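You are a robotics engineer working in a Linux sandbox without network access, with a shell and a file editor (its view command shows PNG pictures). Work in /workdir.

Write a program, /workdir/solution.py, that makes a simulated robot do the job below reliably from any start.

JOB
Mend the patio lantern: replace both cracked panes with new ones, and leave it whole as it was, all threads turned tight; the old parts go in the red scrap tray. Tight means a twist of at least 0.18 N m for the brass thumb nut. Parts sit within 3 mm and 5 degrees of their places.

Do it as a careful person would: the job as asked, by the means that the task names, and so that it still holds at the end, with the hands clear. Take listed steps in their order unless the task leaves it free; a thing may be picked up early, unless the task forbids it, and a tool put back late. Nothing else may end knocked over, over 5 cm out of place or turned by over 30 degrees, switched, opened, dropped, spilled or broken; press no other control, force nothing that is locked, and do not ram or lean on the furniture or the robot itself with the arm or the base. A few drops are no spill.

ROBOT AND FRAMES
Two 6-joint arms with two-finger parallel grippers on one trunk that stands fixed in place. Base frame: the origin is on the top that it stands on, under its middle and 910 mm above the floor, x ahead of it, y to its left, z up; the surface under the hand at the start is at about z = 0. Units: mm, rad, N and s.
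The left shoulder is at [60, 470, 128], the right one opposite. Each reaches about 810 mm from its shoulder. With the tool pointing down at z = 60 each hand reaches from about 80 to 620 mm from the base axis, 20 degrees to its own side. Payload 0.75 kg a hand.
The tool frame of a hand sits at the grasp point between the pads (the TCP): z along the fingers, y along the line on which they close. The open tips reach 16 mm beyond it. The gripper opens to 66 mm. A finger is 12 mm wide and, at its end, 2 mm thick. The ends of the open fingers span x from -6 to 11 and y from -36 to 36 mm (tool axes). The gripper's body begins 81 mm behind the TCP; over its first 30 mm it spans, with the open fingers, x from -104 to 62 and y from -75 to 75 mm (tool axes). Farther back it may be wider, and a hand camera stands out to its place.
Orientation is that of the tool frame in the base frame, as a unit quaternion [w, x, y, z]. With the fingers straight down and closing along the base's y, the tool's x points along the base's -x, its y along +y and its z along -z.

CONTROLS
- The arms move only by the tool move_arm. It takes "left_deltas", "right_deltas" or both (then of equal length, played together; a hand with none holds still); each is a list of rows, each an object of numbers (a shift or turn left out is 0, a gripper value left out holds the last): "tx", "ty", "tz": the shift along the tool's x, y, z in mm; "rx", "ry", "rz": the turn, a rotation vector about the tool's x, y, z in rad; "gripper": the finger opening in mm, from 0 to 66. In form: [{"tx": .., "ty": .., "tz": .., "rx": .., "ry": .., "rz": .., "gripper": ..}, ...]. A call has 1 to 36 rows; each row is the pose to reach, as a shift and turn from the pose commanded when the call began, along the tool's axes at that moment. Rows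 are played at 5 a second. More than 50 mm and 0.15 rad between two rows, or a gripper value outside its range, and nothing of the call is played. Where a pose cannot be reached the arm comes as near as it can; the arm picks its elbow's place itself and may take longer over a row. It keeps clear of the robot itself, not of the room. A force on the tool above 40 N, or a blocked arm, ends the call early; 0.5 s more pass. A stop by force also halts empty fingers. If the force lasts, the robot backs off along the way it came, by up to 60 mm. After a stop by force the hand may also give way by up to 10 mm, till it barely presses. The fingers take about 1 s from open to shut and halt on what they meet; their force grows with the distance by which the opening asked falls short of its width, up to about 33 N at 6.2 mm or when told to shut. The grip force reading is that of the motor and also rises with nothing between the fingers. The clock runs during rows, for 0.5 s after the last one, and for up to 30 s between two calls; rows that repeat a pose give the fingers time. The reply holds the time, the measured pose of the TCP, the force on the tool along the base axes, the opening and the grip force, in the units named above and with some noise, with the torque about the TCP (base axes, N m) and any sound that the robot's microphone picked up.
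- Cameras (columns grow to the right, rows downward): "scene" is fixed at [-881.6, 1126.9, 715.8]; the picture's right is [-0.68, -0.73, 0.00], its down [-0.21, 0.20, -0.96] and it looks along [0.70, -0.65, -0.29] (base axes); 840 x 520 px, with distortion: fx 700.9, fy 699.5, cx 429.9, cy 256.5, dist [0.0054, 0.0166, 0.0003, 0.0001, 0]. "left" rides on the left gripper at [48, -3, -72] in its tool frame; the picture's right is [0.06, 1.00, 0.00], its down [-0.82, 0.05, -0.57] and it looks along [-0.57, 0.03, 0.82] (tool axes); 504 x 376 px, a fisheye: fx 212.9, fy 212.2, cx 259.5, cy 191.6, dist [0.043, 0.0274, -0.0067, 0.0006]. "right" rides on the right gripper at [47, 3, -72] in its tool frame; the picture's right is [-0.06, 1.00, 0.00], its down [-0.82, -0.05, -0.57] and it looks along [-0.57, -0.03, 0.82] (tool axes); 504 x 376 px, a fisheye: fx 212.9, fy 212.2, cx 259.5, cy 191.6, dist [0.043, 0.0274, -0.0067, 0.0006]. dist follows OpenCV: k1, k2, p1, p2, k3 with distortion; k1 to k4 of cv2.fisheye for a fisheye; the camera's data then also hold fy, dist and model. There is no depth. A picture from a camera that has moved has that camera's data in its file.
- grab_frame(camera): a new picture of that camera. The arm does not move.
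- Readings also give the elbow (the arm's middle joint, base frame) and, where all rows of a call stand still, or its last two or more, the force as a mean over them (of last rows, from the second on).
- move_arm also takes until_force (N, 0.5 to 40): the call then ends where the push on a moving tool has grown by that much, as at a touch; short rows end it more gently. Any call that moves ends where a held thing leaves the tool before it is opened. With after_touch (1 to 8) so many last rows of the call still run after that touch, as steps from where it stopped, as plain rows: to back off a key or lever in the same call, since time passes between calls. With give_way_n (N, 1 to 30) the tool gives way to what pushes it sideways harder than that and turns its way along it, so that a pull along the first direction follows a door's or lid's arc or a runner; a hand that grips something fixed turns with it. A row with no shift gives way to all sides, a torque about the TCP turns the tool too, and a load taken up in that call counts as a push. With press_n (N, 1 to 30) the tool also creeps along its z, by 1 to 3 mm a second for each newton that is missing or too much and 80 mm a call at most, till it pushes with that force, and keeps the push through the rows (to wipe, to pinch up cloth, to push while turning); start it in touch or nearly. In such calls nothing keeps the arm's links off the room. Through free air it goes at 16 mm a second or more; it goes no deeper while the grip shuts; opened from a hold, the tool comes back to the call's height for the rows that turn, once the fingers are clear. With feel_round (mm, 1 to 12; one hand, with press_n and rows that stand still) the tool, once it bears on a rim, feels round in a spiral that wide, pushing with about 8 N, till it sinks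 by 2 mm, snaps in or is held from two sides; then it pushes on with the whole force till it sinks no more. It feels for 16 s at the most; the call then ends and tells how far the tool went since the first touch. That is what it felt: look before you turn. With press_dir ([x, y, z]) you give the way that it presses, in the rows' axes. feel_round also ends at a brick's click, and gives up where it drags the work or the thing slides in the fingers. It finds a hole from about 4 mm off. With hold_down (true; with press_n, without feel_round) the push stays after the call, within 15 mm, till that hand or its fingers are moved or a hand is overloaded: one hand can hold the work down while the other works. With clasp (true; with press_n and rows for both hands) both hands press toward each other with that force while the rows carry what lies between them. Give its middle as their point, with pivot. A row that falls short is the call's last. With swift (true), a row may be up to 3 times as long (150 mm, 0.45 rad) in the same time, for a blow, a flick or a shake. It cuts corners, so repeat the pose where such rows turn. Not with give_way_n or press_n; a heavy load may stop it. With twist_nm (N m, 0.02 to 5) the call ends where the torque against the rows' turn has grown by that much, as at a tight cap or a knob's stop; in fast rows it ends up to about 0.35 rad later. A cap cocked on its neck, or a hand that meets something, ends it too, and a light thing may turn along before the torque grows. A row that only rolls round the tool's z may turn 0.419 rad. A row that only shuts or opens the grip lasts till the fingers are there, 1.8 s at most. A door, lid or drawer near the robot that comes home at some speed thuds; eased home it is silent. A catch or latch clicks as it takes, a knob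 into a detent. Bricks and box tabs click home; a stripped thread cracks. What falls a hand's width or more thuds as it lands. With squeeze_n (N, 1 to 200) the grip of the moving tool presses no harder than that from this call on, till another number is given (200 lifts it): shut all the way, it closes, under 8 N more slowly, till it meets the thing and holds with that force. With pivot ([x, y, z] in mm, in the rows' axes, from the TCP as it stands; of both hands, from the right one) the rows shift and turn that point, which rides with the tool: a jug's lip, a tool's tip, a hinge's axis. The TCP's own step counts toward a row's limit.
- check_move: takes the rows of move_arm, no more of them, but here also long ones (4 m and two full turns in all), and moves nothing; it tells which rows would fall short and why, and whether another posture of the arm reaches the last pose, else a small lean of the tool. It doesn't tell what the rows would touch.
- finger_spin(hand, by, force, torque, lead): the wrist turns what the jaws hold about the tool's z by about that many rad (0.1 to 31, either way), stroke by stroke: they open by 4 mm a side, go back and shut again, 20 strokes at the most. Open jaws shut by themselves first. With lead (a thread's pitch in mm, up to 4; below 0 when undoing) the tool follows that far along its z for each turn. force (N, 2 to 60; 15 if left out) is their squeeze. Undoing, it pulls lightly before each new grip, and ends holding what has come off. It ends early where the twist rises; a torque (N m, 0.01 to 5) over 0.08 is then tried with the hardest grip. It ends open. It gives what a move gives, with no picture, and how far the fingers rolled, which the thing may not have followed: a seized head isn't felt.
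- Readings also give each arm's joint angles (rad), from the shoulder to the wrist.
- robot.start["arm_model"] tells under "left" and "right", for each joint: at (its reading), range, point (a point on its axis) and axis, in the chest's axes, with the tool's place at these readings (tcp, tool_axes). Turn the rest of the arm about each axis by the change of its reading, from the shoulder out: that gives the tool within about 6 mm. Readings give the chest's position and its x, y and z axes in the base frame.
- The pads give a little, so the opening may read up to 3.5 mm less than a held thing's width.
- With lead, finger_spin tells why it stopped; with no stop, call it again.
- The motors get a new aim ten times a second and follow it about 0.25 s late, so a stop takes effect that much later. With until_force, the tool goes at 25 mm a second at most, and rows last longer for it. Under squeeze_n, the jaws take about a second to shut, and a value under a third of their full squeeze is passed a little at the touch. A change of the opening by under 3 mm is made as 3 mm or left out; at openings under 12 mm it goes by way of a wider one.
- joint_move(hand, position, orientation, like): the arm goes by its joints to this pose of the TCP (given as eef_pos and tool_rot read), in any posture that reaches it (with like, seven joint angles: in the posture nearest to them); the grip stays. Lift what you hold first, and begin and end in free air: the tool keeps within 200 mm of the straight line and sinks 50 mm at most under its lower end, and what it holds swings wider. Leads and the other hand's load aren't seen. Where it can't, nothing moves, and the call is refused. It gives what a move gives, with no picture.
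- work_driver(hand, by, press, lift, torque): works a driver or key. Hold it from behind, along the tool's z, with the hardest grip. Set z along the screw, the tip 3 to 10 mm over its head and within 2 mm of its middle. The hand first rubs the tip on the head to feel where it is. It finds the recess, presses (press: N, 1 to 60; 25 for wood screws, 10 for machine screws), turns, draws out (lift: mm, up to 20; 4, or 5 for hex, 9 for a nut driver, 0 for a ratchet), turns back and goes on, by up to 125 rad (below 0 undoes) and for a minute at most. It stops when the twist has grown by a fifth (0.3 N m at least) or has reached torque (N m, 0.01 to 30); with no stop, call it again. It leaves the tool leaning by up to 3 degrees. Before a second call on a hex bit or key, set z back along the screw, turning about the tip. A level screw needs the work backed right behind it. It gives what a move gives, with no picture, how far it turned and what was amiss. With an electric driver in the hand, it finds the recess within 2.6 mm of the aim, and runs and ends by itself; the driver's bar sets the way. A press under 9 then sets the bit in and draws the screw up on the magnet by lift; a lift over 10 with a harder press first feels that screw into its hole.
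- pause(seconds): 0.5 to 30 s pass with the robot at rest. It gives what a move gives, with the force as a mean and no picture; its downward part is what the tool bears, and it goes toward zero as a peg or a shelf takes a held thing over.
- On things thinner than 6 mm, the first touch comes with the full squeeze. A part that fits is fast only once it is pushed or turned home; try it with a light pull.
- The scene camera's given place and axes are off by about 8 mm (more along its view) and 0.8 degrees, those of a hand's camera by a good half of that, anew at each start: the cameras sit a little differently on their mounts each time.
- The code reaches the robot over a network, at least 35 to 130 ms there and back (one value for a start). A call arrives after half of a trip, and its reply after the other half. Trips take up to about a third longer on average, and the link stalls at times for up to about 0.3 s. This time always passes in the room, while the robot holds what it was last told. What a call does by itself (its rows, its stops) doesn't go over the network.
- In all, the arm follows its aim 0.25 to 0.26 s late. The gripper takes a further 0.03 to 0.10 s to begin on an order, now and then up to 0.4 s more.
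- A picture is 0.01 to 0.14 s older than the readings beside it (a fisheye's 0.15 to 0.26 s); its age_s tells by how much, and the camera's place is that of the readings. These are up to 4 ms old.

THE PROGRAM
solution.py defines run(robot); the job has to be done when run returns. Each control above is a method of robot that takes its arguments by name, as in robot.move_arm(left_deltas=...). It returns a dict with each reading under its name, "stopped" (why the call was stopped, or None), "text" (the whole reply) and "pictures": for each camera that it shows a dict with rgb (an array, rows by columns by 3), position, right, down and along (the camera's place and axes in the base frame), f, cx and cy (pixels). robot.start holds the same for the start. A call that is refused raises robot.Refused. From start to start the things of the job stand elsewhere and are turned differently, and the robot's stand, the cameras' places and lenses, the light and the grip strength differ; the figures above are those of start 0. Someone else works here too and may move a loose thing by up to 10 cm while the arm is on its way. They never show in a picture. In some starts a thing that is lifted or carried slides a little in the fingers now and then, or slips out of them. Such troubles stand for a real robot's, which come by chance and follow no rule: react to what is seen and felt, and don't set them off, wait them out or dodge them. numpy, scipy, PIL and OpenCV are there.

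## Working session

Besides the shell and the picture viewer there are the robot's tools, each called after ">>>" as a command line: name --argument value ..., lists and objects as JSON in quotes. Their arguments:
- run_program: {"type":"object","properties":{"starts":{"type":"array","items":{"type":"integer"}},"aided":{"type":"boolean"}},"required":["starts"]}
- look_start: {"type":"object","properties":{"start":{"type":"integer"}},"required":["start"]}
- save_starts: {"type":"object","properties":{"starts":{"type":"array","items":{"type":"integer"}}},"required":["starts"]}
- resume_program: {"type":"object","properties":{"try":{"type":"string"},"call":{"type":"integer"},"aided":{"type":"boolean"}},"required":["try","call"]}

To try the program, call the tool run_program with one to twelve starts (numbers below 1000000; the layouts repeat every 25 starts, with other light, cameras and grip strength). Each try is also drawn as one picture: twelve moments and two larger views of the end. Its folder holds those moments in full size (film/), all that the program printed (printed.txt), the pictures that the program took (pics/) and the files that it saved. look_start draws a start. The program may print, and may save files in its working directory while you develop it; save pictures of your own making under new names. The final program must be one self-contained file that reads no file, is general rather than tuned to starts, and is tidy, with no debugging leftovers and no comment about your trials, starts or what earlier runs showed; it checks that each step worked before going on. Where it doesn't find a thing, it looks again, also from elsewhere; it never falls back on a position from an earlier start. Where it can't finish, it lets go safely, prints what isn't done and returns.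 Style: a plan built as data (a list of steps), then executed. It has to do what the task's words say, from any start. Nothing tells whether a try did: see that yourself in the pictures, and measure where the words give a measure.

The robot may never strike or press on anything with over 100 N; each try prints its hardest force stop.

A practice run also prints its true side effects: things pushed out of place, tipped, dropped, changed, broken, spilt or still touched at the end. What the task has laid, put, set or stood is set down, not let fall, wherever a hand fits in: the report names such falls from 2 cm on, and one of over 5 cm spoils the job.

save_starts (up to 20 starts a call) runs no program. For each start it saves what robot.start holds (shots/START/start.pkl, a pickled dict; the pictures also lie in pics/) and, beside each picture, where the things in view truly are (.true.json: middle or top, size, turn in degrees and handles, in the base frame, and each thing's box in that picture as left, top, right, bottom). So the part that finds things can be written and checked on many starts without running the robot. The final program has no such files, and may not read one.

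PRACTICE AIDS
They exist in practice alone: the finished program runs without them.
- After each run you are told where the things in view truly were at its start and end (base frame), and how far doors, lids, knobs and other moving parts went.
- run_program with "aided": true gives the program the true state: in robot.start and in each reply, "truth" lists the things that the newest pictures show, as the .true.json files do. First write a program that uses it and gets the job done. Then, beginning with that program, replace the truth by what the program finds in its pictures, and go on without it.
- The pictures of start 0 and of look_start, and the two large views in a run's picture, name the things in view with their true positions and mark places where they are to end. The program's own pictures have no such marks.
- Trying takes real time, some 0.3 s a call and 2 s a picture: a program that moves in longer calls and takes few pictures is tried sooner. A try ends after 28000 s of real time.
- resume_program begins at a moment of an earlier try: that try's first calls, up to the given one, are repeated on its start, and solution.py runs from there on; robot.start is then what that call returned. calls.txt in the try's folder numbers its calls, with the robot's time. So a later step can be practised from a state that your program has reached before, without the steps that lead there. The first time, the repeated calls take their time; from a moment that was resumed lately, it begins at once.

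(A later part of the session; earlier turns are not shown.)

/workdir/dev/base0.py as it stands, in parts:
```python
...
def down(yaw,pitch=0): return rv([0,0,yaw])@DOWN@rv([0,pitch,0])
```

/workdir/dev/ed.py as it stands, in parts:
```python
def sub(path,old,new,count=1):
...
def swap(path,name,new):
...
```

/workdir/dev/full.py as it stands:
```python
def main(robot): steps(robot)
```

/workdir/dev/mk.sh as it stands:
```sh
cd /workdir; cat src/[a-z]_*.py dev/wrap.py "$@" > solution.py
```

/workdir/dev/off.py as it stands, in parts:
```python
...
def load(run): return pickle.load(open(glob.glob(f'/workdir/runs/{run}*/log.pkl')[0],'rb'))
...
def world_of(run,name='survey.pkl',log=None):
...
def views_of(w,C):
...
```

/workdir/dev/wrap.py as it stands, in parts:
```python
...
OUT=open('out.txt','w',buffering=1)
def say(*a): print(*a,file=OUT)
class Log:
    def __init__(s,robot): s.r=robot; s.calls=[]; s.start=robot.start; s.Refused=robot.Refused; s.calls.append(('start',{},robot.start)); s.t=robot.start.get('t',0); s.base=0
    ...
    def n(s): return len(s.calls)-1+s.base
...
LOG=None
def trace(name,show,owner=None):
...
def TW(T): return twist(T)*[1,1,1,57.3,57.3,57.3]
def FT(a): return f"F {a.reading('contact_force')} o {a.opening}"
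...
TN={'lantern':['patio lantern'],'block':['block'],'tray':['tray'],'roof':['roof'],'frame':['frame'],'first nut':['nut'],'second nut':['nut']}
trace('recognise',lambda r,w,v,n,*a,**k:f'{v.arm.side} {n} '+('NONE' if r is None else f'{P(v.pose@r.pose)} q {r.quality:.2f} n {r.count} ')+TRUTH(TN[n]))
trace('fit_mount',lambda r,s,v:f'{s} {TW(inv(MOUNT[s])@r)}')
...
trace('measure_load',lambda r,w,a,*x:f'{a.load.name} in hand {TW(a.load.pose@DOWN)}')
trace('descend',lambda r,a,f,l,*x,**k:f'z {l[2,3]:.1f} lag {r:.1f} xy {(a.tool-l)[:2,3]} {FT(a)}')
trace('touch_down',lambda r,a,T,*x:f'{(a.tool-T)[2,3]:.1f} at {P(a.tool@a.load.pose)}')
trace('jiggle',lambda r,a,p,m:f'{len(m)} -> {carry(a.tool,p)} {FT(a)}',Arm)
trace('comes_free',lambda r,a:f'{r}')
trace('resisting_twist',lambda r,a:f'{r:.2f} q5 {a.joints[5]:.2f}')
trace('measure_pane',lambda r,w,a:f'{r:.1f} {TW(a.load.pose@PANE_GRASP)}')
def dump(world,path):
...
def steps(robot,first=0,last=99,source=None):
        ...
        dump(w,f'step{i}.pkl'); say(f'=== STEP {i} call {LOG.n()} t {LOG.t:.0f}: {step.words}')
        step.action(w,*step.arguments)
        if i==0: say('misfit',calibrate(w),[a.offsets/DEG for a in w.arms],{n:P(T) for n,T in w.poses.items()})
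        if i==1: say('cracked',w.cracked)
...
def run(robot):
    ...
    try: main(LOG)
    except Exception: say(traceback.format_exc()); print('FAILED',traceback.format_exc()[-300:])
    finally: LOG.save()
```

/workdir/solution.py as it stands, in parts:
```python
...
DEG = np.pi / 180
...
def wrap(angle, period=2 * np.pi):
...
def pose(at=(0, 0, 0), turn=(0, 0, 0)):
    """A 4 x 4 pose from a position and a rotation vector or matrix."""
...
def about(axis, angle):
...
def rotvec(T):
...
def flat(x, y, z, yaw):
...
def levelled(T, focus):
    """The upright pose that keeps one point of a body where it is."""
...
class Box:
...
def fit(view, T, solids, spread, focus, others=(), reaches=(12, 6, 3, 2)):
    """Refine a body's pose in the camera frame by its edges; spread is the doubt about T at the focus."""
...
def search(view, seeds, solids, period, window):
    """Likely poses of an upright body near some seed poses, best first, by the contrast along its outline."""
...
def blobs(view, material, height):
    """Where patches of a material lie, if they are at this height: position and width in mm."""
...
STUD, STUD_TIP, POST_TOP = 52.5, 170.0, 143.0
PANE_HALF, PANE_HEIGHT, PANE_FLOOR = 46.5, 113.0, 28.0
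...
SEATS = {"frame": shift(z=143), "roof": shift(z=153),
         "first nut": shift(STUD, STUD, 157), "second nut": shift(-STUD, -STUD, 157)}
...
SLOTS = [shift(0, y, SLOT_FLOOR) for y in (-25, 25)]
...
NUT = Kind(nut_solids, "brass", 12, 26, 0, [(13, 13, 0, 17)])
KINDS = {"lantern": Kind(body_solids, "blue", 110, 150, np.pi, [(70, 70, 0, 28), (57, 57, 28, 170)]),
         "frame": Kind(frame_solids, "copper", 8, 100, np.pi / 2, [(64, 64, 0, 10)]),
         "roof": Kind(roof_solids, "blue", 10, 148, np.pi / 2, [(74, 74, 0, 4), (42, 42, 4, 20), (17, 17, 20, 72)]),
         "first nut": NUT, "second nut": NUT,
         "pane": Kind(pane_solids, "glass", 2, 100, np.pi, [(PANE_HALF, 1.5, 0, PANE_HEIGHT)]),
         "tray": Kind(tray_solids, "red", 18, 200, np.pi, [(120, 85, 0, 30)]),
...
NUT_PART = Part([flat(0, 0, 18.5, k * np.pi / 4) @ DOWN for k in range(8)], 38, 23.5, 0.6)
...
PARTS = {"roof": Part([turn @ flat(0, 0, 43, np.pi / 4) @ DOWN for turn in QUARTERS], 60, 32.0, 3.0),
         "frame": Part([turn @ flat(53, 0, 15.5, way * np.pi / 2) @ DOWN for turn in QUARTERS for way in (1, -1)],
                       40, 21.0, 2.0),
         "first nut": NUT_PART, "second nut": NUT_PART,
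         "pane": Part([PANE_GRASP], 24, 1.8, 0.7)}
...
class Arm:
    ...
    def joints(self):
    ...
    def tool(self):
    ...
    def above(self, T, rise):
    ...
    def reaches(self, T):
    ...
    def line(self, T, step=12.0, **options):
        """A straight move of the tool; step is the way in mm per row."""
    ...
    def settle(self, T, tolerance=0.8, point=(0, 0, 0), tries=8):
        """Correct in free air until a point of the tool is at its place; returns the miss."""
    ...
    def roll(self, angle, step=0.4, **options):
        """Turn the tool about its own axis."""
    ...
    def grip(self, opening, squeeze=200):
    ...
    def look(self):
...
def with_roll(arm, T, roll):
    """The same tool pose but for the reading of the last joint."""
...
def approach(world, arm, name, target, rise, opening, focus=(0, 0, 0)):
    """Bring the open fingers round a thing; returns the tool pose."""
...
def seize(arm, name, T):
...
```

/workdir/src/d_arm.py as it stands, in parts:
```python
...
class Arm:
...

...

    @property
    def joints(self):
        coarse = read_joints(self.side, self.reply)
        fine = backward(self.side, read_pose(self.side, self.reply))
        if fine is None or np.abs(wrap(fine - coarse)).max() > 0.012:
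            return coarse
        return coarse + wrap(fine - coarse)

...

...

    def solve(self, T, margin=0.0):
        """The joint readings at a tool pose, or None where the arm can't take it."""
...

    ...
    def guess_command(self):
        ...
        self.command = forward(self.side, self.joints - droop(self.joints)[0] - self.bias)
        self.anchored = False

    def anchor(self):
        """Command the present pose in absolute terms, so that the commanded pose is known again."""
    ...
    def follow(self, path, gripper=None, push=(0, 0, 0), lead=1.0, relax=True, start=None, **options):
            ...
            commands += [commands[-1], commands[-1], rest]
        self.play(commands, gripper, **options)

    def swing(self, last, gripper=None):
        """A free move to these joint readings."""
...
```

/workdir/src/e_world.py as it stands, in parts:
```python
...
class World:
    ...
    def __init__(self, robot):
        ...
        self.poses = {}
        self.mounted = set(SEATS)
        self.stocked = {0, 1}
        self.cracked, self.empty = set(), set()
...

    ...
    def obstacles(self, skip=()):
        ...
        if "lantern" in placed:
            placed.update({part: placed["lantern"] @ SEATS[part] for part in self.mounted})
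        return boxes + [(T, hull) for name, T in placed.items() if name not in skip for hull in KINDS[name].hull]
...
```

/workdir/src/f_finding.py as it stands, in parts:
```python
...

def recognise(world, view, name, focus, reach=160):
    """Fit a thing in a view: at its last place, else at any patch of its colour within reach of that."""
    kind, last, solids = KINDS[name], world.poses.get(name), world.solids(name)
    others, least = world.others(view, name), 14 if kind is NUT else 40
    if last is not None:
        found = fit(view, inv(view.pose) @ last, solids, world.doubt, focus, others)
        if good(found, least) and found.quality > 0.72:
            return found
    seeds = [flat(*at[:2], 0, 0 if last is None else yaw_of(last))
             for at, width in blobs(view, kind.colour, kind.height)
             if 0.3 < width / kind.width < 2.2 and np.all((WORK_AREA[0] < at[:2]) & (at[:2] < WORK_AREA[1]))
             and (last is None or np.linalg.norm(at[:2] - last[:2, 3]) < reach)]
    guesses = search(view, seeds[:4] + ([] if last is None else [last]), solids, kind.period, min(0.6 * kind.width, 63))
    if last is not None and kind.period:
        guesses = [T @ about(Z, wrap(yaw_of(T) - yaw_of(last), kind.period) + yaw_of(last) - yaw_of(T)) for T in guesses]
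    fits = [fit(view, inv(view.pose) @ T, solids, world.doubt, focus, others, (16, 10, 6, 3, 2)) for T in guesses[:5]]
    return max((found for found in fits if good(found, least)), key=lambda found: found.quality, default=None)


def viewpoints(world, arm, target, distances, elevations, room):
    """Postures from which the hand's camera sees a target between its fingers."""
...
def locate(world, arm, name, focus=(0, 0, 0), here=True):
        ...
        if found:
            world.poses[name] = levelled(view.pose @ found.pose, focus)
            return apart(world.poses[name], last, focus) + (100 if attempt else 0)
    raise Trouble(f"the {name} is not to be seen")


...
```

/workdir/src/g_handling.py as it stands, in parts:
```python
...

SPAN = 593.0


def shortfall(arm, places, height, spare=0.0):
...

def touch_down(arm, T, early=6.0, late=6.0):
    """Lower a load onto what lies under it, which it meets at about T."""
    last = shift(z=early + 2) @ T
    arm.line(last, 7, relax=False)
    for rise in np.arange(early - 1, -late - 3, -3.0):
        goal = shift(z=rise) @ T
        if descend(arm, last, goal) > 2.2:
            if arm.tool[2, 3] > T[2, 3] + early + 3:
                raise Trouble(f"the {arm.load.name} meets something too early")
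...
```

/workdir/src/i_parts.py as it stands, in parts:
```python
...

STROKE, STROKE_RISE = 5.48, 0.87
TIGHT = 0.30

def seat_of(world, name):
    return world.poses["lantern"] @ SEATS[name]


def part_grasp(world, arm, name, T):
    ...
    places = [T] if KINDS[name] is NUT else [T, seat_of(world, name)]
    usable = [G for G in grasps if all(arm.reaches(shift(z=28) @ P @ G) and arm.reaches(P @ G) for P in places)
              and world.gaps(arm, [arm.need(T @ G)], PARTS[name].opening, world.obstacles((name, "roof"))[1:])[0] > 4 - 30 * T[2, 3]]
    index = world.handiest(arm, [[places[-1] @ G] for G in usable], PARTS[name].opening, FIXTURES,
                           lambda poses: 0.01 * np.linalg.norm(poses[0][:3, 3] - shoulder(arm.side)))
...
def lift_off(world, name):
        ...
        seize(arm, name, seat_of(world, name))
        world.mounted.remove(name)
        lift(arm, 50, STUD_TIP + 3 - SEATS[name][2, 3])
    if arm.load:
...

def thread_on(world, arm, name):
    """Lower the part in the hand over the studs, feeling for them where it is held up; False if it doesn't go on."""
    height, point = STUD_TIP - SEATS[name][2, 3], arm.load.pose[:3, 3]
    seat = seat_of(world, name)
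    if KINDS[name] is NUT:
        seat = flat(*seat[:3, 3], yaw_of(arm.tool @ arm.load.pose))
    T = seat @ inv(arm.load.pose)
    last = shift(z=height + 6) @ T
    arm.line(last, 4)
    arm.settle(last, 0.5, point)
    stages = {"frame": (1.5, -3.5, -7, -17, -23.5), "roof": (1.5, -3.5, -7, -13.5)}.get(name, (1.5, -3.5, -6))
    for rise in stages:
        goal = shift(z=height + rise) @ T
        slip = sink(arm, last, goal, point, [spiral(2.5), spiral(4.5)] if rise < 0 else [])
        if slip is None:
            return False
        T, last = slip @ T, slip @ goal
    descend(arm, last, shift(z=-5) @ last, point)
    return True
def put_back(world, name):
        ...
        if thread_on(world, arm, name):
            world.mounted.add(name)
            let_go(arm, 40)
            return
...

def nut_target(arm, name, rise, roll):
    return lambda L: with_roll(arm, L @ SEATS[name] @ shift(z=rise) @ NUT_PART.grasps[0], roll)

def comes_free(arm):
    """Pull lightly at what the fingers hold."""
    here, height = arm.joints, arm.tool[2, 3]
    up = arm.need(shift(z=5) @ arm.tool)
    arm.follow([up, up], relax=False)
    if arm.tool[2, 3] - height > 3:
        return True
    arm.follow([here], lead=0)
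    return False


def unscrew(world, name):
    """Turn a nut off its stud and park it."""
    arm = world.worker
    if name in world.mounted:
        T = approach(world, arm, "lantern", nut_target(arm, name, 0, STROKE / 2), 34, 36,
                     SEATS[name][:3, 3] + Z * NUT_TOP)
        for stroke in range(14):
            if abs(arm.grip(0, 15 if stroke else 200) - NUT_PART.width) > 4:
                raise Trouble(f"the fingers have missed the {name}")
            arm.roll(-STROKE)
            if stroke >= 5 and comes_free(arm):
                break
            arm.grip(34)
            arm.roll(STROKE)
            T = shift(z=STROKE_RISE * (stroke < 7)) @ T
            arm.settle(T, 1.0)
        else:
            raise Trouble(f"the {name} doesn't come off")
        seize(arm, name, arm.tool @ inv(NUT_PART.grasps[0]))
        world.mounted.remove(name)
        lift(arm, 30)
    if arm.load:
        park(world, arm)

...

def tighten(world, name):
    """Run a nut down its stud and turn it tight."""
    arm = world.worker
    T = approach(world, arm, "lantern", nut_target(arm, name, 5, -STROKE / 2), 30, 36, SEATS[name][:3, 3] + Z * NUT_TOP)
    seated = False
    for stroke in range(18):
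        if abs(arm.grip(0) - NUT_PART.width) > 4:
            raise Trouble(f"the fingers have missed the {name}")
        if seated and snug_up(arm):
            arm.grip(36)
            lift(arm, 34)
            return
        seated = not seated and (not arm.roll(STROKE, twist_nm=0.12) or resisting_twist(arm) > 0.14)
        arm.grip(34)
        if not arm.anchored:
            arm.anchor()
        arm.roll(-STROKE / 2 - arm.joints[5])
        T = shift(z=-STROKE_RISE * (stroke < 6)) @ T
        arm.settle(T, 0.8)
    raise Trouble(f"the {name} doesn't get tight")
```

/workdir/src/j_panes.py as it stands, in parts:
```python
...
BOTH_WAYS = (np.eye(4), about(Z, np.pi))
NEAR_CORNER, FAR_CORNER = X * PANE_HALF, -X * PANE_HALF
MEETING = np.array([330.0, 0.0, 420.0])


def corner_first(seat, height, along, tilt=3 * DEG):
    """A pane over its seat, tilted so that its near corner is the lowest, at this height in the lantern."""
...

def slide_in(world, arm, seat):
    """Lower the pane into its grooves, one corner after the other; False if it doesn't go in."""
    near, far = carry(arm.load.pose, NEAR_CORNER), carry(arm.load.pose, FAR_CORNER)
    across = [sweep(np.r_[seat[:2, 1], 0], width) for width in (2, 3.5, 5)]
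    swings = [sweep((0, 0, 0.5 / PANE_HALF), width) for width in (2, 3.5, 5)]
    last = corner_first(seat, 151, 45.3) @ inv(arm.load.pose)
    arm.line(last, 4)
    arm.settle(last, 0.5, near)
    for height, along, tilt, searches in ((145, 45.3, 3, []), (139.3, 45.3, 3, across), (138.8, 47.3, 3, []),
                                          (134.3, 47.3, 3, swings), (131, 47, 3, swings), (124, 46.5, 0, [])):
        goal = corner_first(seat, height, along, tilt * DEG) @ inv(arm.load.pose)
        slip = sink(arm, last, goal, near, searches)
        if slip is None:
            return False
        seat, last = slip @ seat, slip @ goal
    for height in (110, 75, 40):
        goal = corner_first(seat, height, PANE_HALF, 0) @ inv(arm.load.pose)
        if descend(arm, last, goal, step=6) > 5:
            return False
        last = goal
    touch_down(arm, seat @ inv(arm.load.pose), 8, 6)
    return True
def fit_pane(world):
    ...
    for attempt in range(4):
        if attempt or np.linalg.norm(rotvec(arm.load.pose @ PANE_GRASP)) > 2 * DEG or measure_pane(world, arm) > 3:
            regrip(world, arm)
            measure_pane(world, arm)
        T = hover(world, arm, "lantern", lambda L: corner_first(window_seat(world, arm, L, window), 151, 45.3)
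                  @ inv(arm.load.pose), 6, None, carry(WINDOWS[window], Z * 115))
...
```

View /workdir/dev/m.png

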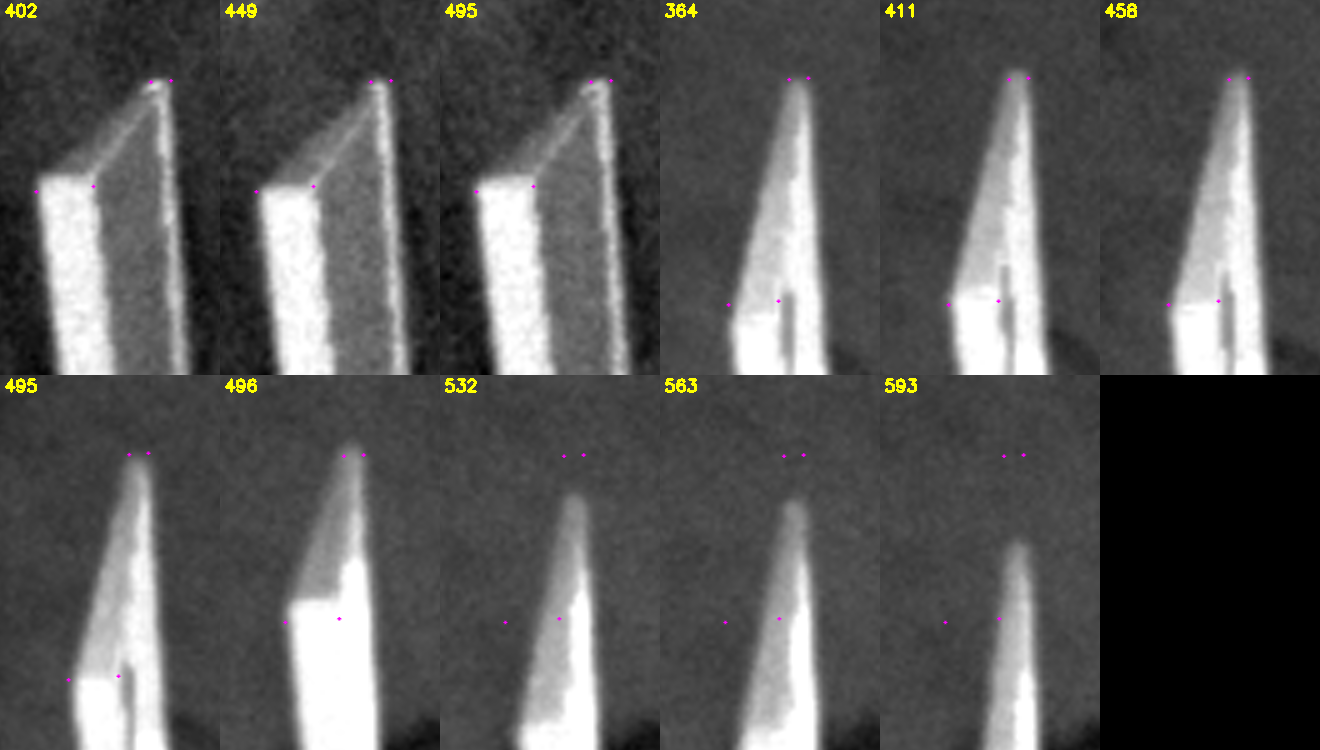

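```bash
cd /workdir && cp -r src dev/src_v1 && cat > dev/e1.py <<'EOF'
exec(open('/workdir/dev/ed.py').read())
sub('src/d_arm.py','''    def solve(self, T, margin=0.0):''','''    @property
    def bearing(self):
        """The upward force on the tool, taken from shoulder and elbow so that their friction shows little."""
        levers = screws(self.side, self.joints, links(self.side, self.joints)[4][:3, 3])[1:3, :3]
        return levers[:, 2] @ levers @ self.reading("contact_force") / (levers[:, 2] @ levers[:, 2])

    def solve(self, T, margin=0.0):''')
sub('src/d_arm.py','''        self.anchored = False

    def anchor''','''        self.aim, self.anchored = self.tool, False

    def anchor''')
sub('src/d_arm.py','''        self.play(commands, gripper, **options)

    def swing''','''        self.aim, self.bias = forward(self.side, path[-1] + self.offsets), 0.6 * self.bias
        self.play(commands, gripper, **options)

    def swing''')
swap('src/g_handling.py','descend','''
def descend(arm, goal, point=(0, 0, 0), stride=1.6):
    """Go down by strides until a point of the tool is at its height in the goal; False if the load bears before."""
    height, last = carry(goal, point)[2], arm.aim
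    goal = shift(z=min(carry(last, point)[2] - height, 0)) @ goal
    stops = arm.straight(last, goal, stride)
    for count, q in enumerate(stops + [arm.need(shift(z=-1.4 * k) @ goal) for k in range(1, 5)], 1):
        first = arm.need(arm.aim)
        arm.follow(np.linspace(first, q, 3 + int(stride / 6))[1:], relax=False, start=first)
        if arm.bearing > TOUCH:
            return False
        if count >= len(stops) and carry(arm.tool, point)[2] < height + 0.8:
            return True
    return False
''')
swap('src/g_handling.py','touch_down','''
def touch_down(arm, T, early=6.0, late=6.0):
    """Lower a load onto what lies under it, which it meets at about T."""
    if not descend(arm, shift(z=early) @ T, stride=12):
        raise Trouble(f"the {arm.load.name} meets something too early")
    if descend(arm, shift(z=-late) @ T) or arm.bearing < TOUCH:
        raise Trouble(f"nothing bears the {arm.load.name}")
''')
swap('src/g_handling.py','sink','''
def sink(arm, goal, point, searches):
    """Lower a load by one stage and feel about where it is held up; returns the sideways shift that let it pass."""
    if descend(arm, goal, point):
        return np.eye(4)
    for moves in searches:
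        arm.jiggle(point, moves)
        at, wanted = carry(arm.tool, point), carry(goal, point)
        slip = shift(*(at - wanted)[:2]) @ around(wanted, Z, yaw_of(arm.tool @ inv(goal)))
        if arm.bearing < TOUCH and descend(arm, slip @ goal, point):
            return slip
    return None
''')
sub('src/g_handling.py','SPAN = 593.0\n','SPAN = 593.0\nTOUCH = 5.0\n')
EOF
python3 dev/e1.py; cat > dev/t28.py <<'EOF'
exec(open('/workdir/dev/off.py').read())
import re
for run in ('025_start1','025_start4','025_start5'):
    w,C=world_of(run,'step9.pkl'); V={v.call:v for v in views_of(w,C)}; a=w.worker
    calls=[int(m[1]) for l in open(f'/workdir/runs/{run}/out.txt') for m in [re.match(r'\[(\d+) t\d+\] measure_pane',l)] if m]
    for c in calls[:2]:
        v=V[c]; T=inv(a.mount)@inv(PANE_GRASP)
        for z in (0,113):
            us=np.arange(30,58,1.)
            pts=np.array([[(u,y,z) for y in (-0.7,0,0.7)] for u in us])
            r,g,b=np.moveaxis(v.colours(v.project(carry(T,pts))).mean(1),-1,0); ch=((g+b)/2-r)/(r+g+b+0.08)
            print(c,z,' '.join(f'{x*1000:3.0f}' for x in ch))
EOF
python3 dev/t28.py
```

```text
402 0  32  31  31  30  29  36  43  44  42  39  36  33  37  39  37  35  36   8  -5  -7  -9 -10  -9  -8  -8  -8  -9  -8
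402 113  69  70  63  64  65  63  66  67  68  66  68  65  64  69  67  65  67  45   4  -6  -4  -5  -6  -4  -4  -4  -2  -2
449 0  38  37  36  33  39  40  45  48  44  44  42  43  42  39  41  38  30   7  -5  -8  -8  -9  -7  -7  -7  -8  -8  -6
449 113  78  71  67  67  69  69  69  68  69  68  70  69  67  70  68  70  65  16   2  -3  -2  -3  -3  -3  -1   3   3   4
364 0  57  55  55  56  55  56  57  56  51  47  42  39  37  36  32  26  18   7   1  -1  -0   1   2   2   0  -0   0  -1
364 113  76  80  81  77  84  72  71  73  71  72  73  73  74  74  74  70  59  50  42  30  25  15   7   5   2   1   2   1
411 0  54  55  56  55  55  53  54  57  54  50  45  42  38  34  32  30  28  22  10   1  -0  -0  -2  -1  -0  -1  -1  -0
411 113  74  77  79  78  81  70  71  71  71  70  68  71  71  72  73  73  74  66  48  36  27  19  11   5   1  -1  -2  -2
496 0  55  47  44  44  47  47  47  44  38  35  35  34  34  31  29  29  26  21  12   5   1   1   1   1   1   2   1   2
496 113  70  74  73  71  72  72  70  70  71  71  71  73  73  71  73  73  73  71  36  25  18  12   6   4   0   2   2  -1
532 0  38  37  34  31  30  27  26  27  26  22  16   7   4   1   1   1   1   2   2   1   1   0  -1  -1   1   1   1   1
532 113  70  72  73  71  72  72  71  72  72  71  67  46  36  33  23  19  13   9   5   4   2   3   3   2   1   3   1  -1
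```

```bash
cd /workdir && cat > dev/e2.py <<'EOF'
exec(open('/workdir/dev/ed.py').read())
# world: panes as occluders, loose nuts
sub('src/e_world.py','''        self.mounted = set(SEATS)
''','''        self.mounted = dict.fromkeys(SEATS, 0.0)
''')
swap('src/e_world.py','solids','''
    def seat(self, name):
        """A mounted part's pose in the lantern: a nut that isn't run down stands higher."""
        return shift(z=self.mounted.get(name, 0.0)) @ SEATS[name]

    def solids(self, name):
        solids = KINDS[name].solids(np.zeros(3))
        if name == "lantern":
            if "roof" in self.mounted:
                solids = [solids[0], Box("blue", (-60, -60, 28), (60, 60, 153), traced=False)]
            else:
                corners = [carry(W, [(-43, -1.5, 0), (43, 1.5, PANE_HEIGHT)])
                           for k, W in enumerate(WINDOWS) if k not in self.empty]
                solids += [Box("glass", ends.min(axis=0), ends.max(axis=0), traced=False) for ends in corners]
            for part in self.mounted:
                if part != "frame" or "roof" not in self.mounted:
                    solids += KINDS[part].solids(self.seat(part)[:3, 3])
        if name == "block":
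            solids += [Box("glass", SLOTS[k][:3, 3] + (-PANE_HALF, -4, 26), SLOTS[k][:3, 3] + (PANE_HALF, 4, 113),
                           traced=False) for k in self.stocked]
        return solids
''')
sub('src/e_world.py','placed["lantern"] @ SEATS[part] for part','placed["lantern"] @ self.seat(part) for part')
swap('src/f_finding.py','recognise','''
def recognise(world, view, name, focus, reach=160):
    """Fit a thing in a view: at its last place, else at any patch of its colour within reach of that."""
    kind, last, solids = KINDS[name], world.poses.get(name), world.solids(name)
    others, least = world.others(view, name), 14 if kind is NUT else 40
    if last is not None:
        found = fit(view, inv(view.pose) @ last, solids, world.doubt, focus, others)
        if good(found, least) and found.quality > 0.72:
            return found
    seeds = [flat(*at[:2], 0, 0 if last is None else yaw_of(last))
             for at, width in blobs(view, kind.colour, kind.height)
             if 0.3 < width / kind.width < 2.2 and np.all((WORK_AREA[0] < at[:2]) & (at[:2] < WORK_AREA[1]))
             and (last is None or np.linalg.norm(at[:2] - last[:2, 3]) < reach)]
    guesses = search(view, seeds[:4] + ([] if last is None else [last]), solids, kind.period, min(0.6 * kind.width, 63))
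    if last is not None and kind.period:
        period = np.pi / 2 if name == "lantern" else kind.period
        guesses = [flat(*T[:3, 3], yaw_of(last) + wrap(yaw_of(T) - yaw_of(last), period)) for T in guesses]
    fits = [fit(view, inv(view.pose) @ T, solids, world.doubt, focus, others, (16, 10, 6, 3, 2)) for T in guesses[:5]]
    return max((found for found in fits if good(found, least)), key=lambda found: found.quality, default=None)
''')
sub('src/f_finding.py','''            world.poses[name] = levelled(view.pose @ found.pose, focus)
''','''            world.poses[name] = levelled(view.pose @ found.pose, focus)
            if name in PARTS:
                world.poses[name][2, 3] = last[2, 3]
''')
# parts
sub('src/i_parts.py','''        world.mounted.remove(name)
        lift(arm, 50, STUD''','''        del world.mounted[name]
        lift(arm, 50, STUD''')
sub('src/i_parts.py','''    return world.poses["lantern"] @ SEATS[name]
''','''    return world.poses["lantern"] @ world.seat(name)
''')
swap('src/i_parts.py','thread_on','''
def thread_on(world, arm, name):
    """Lower the part in the hand over the studs, feeling for them where it is held up; False if it doesn't go on."""
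    height, point = STUD_TIP - SEATS[name][2, 3], arm.load.pose[:3, 3]
    seat = seat_of(world, name)
    if KINDS[name] is NUT:
        seat = flat(*seat[:3, 3], yaw_of(arm.tool @ arm.load.pose))
    T = seat @ inv(arm.load.pose)
    arm.line(shift(z=height + 5) @ T, 4)
    arm.settle(shift(z=height + 5) @ T, 0.6, point)
    end = NUT_START if KINDS[name] is NUT else 0.0
    for rise in (height - 3.5, end + 3) if height - end > 10 else (height - 3.5,):
        slip = sink(arm, shift(z=rise) @ T, point, [spiral(2.5), spiral(4.5)])
        if slip is None:
            return False
        T = slip @ T
    return not descend(arm, shift(z=end - 4) @ T, point)
''')
sub('src/i_parts.py','''            world.mounted.add(name)
''','''            world.mounted[name] = NUT_START if KINDS[name] is NUT else 0.0
''')
sub('src/i_parts.py','STROKE, STROKE_RISE = 5.48, 0.87\n','STROKE, STROKE_RISE, NUT_START = 5.48, 0.87, 6.0\n')
swap('src/i_parts.py','nut_target','''
def reach_for_nut(world, arm, name, roll):
    """Bring the open fingers round a nut on its stud; returns the tool pose for the nut when it is run down."""
    grasp = world.seat(name) @ NUT_PART.grasps[0]
    T = approach(world, arm, "lantern", lambda L: with_roll(arm, L @ grasp, roll), 34, 36, grasp[:3, 3])
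    return shift(z=-world.mounted[name]) @ T


def grip_nut(arm, name, squeeze=200):
    if abs(arm.grip(0, squeeze) - NUT_PART.width) > 4:
        raise Trouble(f"the fingers have missed the {name}")
''')
swap('src/i_parts.py','comes_free','''
def comes_free(arm):
    """Pull lightly at what the fingers hold."""
    here, height = arm.joints, arm.tool[2, 3]
    up = arm.need(shift(z=5) @ arm.tool)
    arm.follow([up, up], relax=False)
    if arm.tool[2, 3] - height > 1.5 and arm.bearing > -TOUCH:
        return True
    arm.follow([here], lead=0)
    return False
''')
swap('src/i_parts.py','unscrew','''
def unscrew(world, name):
    """Turn a nut off its stud and park it."""
    arm = world.worker
    if name in world.mounted:
        T = reach_for_nut(world, arm, name, STROKE / 2)
        for stroke in range(14):
            grip_nut(arm, name, 15 if stroke else 200)
            arm.roll(-STROKE)
            world.mounted[name] = min(world.mounted[name] + STROKE_RISE, NUT_START)
            if world.mounted[name] == NUT_START and comes_free(arm):
                break
            arm.grip(34)
            arm.roll(STROKE)
            arm.settle(shift(z=world.mounted[name]) @ T, 1.0)
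        else:
            raise Trouble(f"the {name} doesn't come off")
        seize(arm, name, arm.tool @ inv(NUT_PART.grasps[0]))
        del world.mounted[name]
        lift(arm, 30)
    if arm.load:
        park(world, arm)
''')
swap('src/i_parts.py','tighten','''
def tighten(world, name):
    """Run a nut down its stud and turn it tight."""
    arm = world.worker
    T = reach_for_nut(world, arm, name, -STROKE / 2)
    seated = False
    for _ in range(18):
        grip_nut(arm, name)
        if seated and snug_up(arm):
            if world.mounted[name] > 2.5:
                raise Trouble(f"the {name} jams before it is down")
            world.mounted[name] = 0.0
            arm.grip(36)
            lift(arm, 34)
            return
        seated = not seated and (not arm.roll(STROKE, twist_nm=0.12) or resisting_twist(arm) > 0.14)
        world.mounted[name] = max(world.mounted[name] - STROKE_RISE * (arm.joints[5] / STROKE + 0.5), 0.0)
        arm.grip(34)
        if not arm.anchored:
            arm.anchor()
        arm.roll(-STROKE / 2 - arm.joints[5])
        arm.settle(shift(z=world.mounted[name]) @ T, 0.8)
    raise Trouble(f"the {name} doesn't get tight")
''')
sub('src/i_parts.py','''    usable = [G for G in grasps if all(arm.reaches(shift(z=28) @ P @ G) and arm.reaches(P @ G) for P in places)
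              and world.gaps(arm, [arm.need(T @ G)], PARTS[name].opening, world.obstacles((name, "roof"))[1:])[0] > 4 - 30 * T[2, 3]]
''','''    usable = [G for G in grasps if all(arm.reaches(shift(z=rise) @ P @ G) for P, rise in product(places, (0, 28)))]
    if name not in world.mounted and name in world.poses:
        obstacles = world.obstacles((name,))[1:]
        usable = [G for G in usable if world.gaps(arm, [arm.need(T @ G)], PARTS[name].opening, obstacles)[0] > 4]
''')
# panes
swap('src/j_panes.py','measure_pane','''
def pane_end(view, T, height, share, least):
    """By how much the upper or lower edge of the pane shows longer in a view than it would at T."""
    along = np.arange(28, 66, 0.25)
    points = np.array([[(x, y, height) for x in along] for y in (-0.7, 0, 0.7, -16, 16)])
    r, g, b = np.moveaxis(view.colours(view.project(carry(T, points))), -1, 0)
    tint = ((g + b) / 2 - r) / (r + g + b + 0.08)
    tint = tint[:3].mean(axis=0) - np.median(tint[3:, len(along) // 2:])
    return along[np.argmax(np.r_[tint[:-1], 0] < max(share * np.median(tint[:12]), least))] - PANE_HALF


def measure_pane(world, arm):
    """Look at the pane in the hand against the bare table; True if it sits square and about where it should."""
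    world.travel(arm, arm.above(free_place(world, arm), 120))
    view, T = arm.look(), inv(PANE_GRASP @ arm.mount)
    lower, upper = pane_end(view, T, 0, 0.3, 0.013), pane_end(view, T, PANE_HEIGHT, 0.75, 0.04)
    square = abs(upper - lower) < 2.0
    arm.load = as_load("pane", inv(PANE_GRASP) @ shift(lower) @ about(Y, 0 if square else (upper - lower) / PANE_HEIGHT))
    return square and abs(lower) < 3.5


def square_up(world, arm, anew):
    """Make sure of how the pane sits in the hand."""
    for _ in range(4):
        if anew or np.linalg.norm(rotvec(arm.load.pose @ PANE_GRASP)) > 2 * DEG:
            regrip(world, arm)
        if measure_pane(world, arm):
            return
        anew = True
    raise Trouble("the pane doesn't sit square in the hand")
''')
swap('src/j_panes.py','slide_in','''
def slide_in(world, arm, seat):
    """Lower the pane into its grooves, one corner after the other; False if it doesn't go in."""
    near = carry(arm.load.pose, NEAR_CORNER)
    across = [sweep(np.r_[seat[:2, 1], 0], width) for width in (2, 3.5, 5)]
    swings = [sweep((0, 0, 0.5 / PANE_HALF), width) for width in (2, 3.5, 5)]

    def holding(height, along, tilt):
        return corner_first(seat, height, along, tilt) @ inv(arm.load.pose)

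    arm.line(holding(149, 45.3, TILT), 4)
    arm.settle(holding(149, 45.3, TILT), 0.6, near)
    for stage, searches in (((139, 45.3, TILT), across), ((138.5, 47.2, TILT), []), ((131.5, 47, TILT), swings)):
        slip = sink(arm, holding(*stage), near, searches)
        if slip is None:
            return False
        seat = slip @ seat
    if not descend(arm, holding(120, PANE_HALF, 0), near, 6) or not descend(arm, holding(36, PANE_HALF, 0), near, 14):
        return False
    return not descend(arm, holding(22, PANE_HALF, 0), near) and carry(arm.tool, near)[2] < seat[2, 3] + 6
''')
sub('src/j_panes.py','tilt=3 * DEG):','tilt=TILT):')
sub('src/j_panes.py','NEAR_CORNER, FAR_CORNER = X * PANE_HALF, -X * PANE_HALF\n','NEAR_CORNER, TILT = X * PANE_HALF, 3 * DEG\n')
sub('src/j_panes.py','''        if attempt or np.linalg.norm(rotvec(arm.load.pose @ PANE_GRASP)) > 2 * DEG or measure_pane(world, arm) > 3:
            regrip(world, arm)
            measure_pane(world, arm)
''','''        square_up(world, arm, attempt > 1)
''')
# plan and run
open('/workdir/src/l_run.py','w').write('''

def back_off(world):
    """After a trouble, get both hands into free air."""
    for arm in world.arms:
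        if not arm.anchored:
            arm.anchor()
        if arm.load and arm.opening < max(PARTS[arm.load.name].width - 6, 0.7):
            arm.load = None
        if world.gaps(arm, [arm.joints])[0] < 15:
            if not arm.load:
                arm.grip(min(arm.opening + 14, 66))
            lift(arm, 50)


def perform(world, step):
    for attempt in range(3):
        try:
            if attempt:
                back_off(world)
            step.action(world, *step.arguments)
            return True
        except (Trouble, world.robot.Refused) as trouble:
            print(f"{step.words}: {trouble}")
    return False
''')
sub('dev/wrap.py',"trace('descend',lambda r,a,f,l,*x,**k:f'z {l[2,3]:.1f} lag {r:.1f} xy {(a.tool-l)[:2,3]} {FT(a)}')","trace('descend',lambda r,a,l,p=(0,0,0),*x,**k:f'{r} z {carry(l,p)[2]:.1f} miss {carry(a.tool,p)-carry(l,p)} bear {a.bearing:.1f} {FT(a)}')")
sub('dev/wrap.py',"f'{len(m)} -> {carry(a.tool,p)} {FT(a)}'","f'{len(m)} -> {carry(a.tool,p)} bear {a.bearing:.1f}'")
sub('dev/wrap.py',"trace('comes_free',lambda r,a:f'{r}')","trace('comes_free',lambda r,a:f'{r} {a.bearing:.1f}')\ntrace('pane_end',lambda r,*a:f'{r:.1f}')")
sub('dev/wrap.py',"f'{r:.1f} {TW(a.load.pose@PANE_GRASP)}'","f'{r}'")
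sub('dev/wrap.py',"        step.action(w,*step.arguments)\n","        if not perform(w,step): print('GAVE UP at',i); return w\n")
sub('dev/wrap.py',"def say(*a): print(*a,file=OUT)\n","_print=print\ndef say(*a): _print(*a,file=OUT)\ndef print(*a): _print(f'[{LOG.n()}]',*a); say('!!!',f'[{LOG.n()}]',*a)\n")
sub('dev/wrap.py',"traceback.format_exc()[-300:]","traceback.format_exc()[-120:]")
EOF
python3 dev/e2.py && sh dev/mk.sh dev/full.py && python3 -c "
import ast;ast.parse(open('/workdir/solution.py').read())" && grep -n "mounted" src/*.py | cut -c1-160; python3 -m pyflakes solution.py 2>&1 | head
```

```text
src/e_world.py:47:        self.mounted = dict.fromkeys(SEATS, 0.0)
src/e_world.py:58:        """A mounted part's pose in the lantern: a nut that isn't run down stands higher."""
src/e_world.py:59:        return shift(z=self.mounted.get(name, 0.0)) @ SEATS[name]
src/e_world.py:64:            if "roof" in self.mounted:
src/e_world.py:70:            for part in self.mounted:
src/e_world.py:71:                if part != "frame" or "roof" not in self.mounted:
src/e_world.py:89:            placed.update({part: placed["lantern"] @ self.seat(part) for part in self.mounted})
src/i_parts.py:17:    if name not in world.mounted and name in world.poses:
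src/i_parts.py:50:    if name in world.mounted:
src/i_parts.py:54:        del world.mounted[name]
src/i_parts.py:82:    if name in world.mounted:
src/i_parts.py:98:            world.mounted[name] = NUT_START if KINDS[name] is NUT else 0.0
src/i_parts.py:109:    return shift(z=-world.mounted[name]) @ T
src/i_parts.py:131:    if name in world.mounted:
src/i_parts.py:136:            world.mounted[name] = min(world.mounted[name] + STROKE_RISE, NUT_START)
src/i_parts.py:137:            if world.mounted[name] == NUT_START and comes_free(arm):
src/i_parts.py:141:            arm.settle(shift(z=world.mounted[name]) @ T, 1.0)
src/i_parts.py:145:        del world.mounted[name]
src/i_parts.py:178:            if world.mounted[name] > 2.5:
src/i_parts.py:180:            world.mounted[name] = 0.0
src/i_parts.py:185:        world.mounted[name] = max(world.mounted[name] - STROKE_RISE * (arm.joints[5] / STROKE + 0.5), 0.0)
src/i_parts.py:190:        arm.settle(shift(z=world.mounted[name]) @ T, 0.8)
python3.13: No module named pyflakes
```

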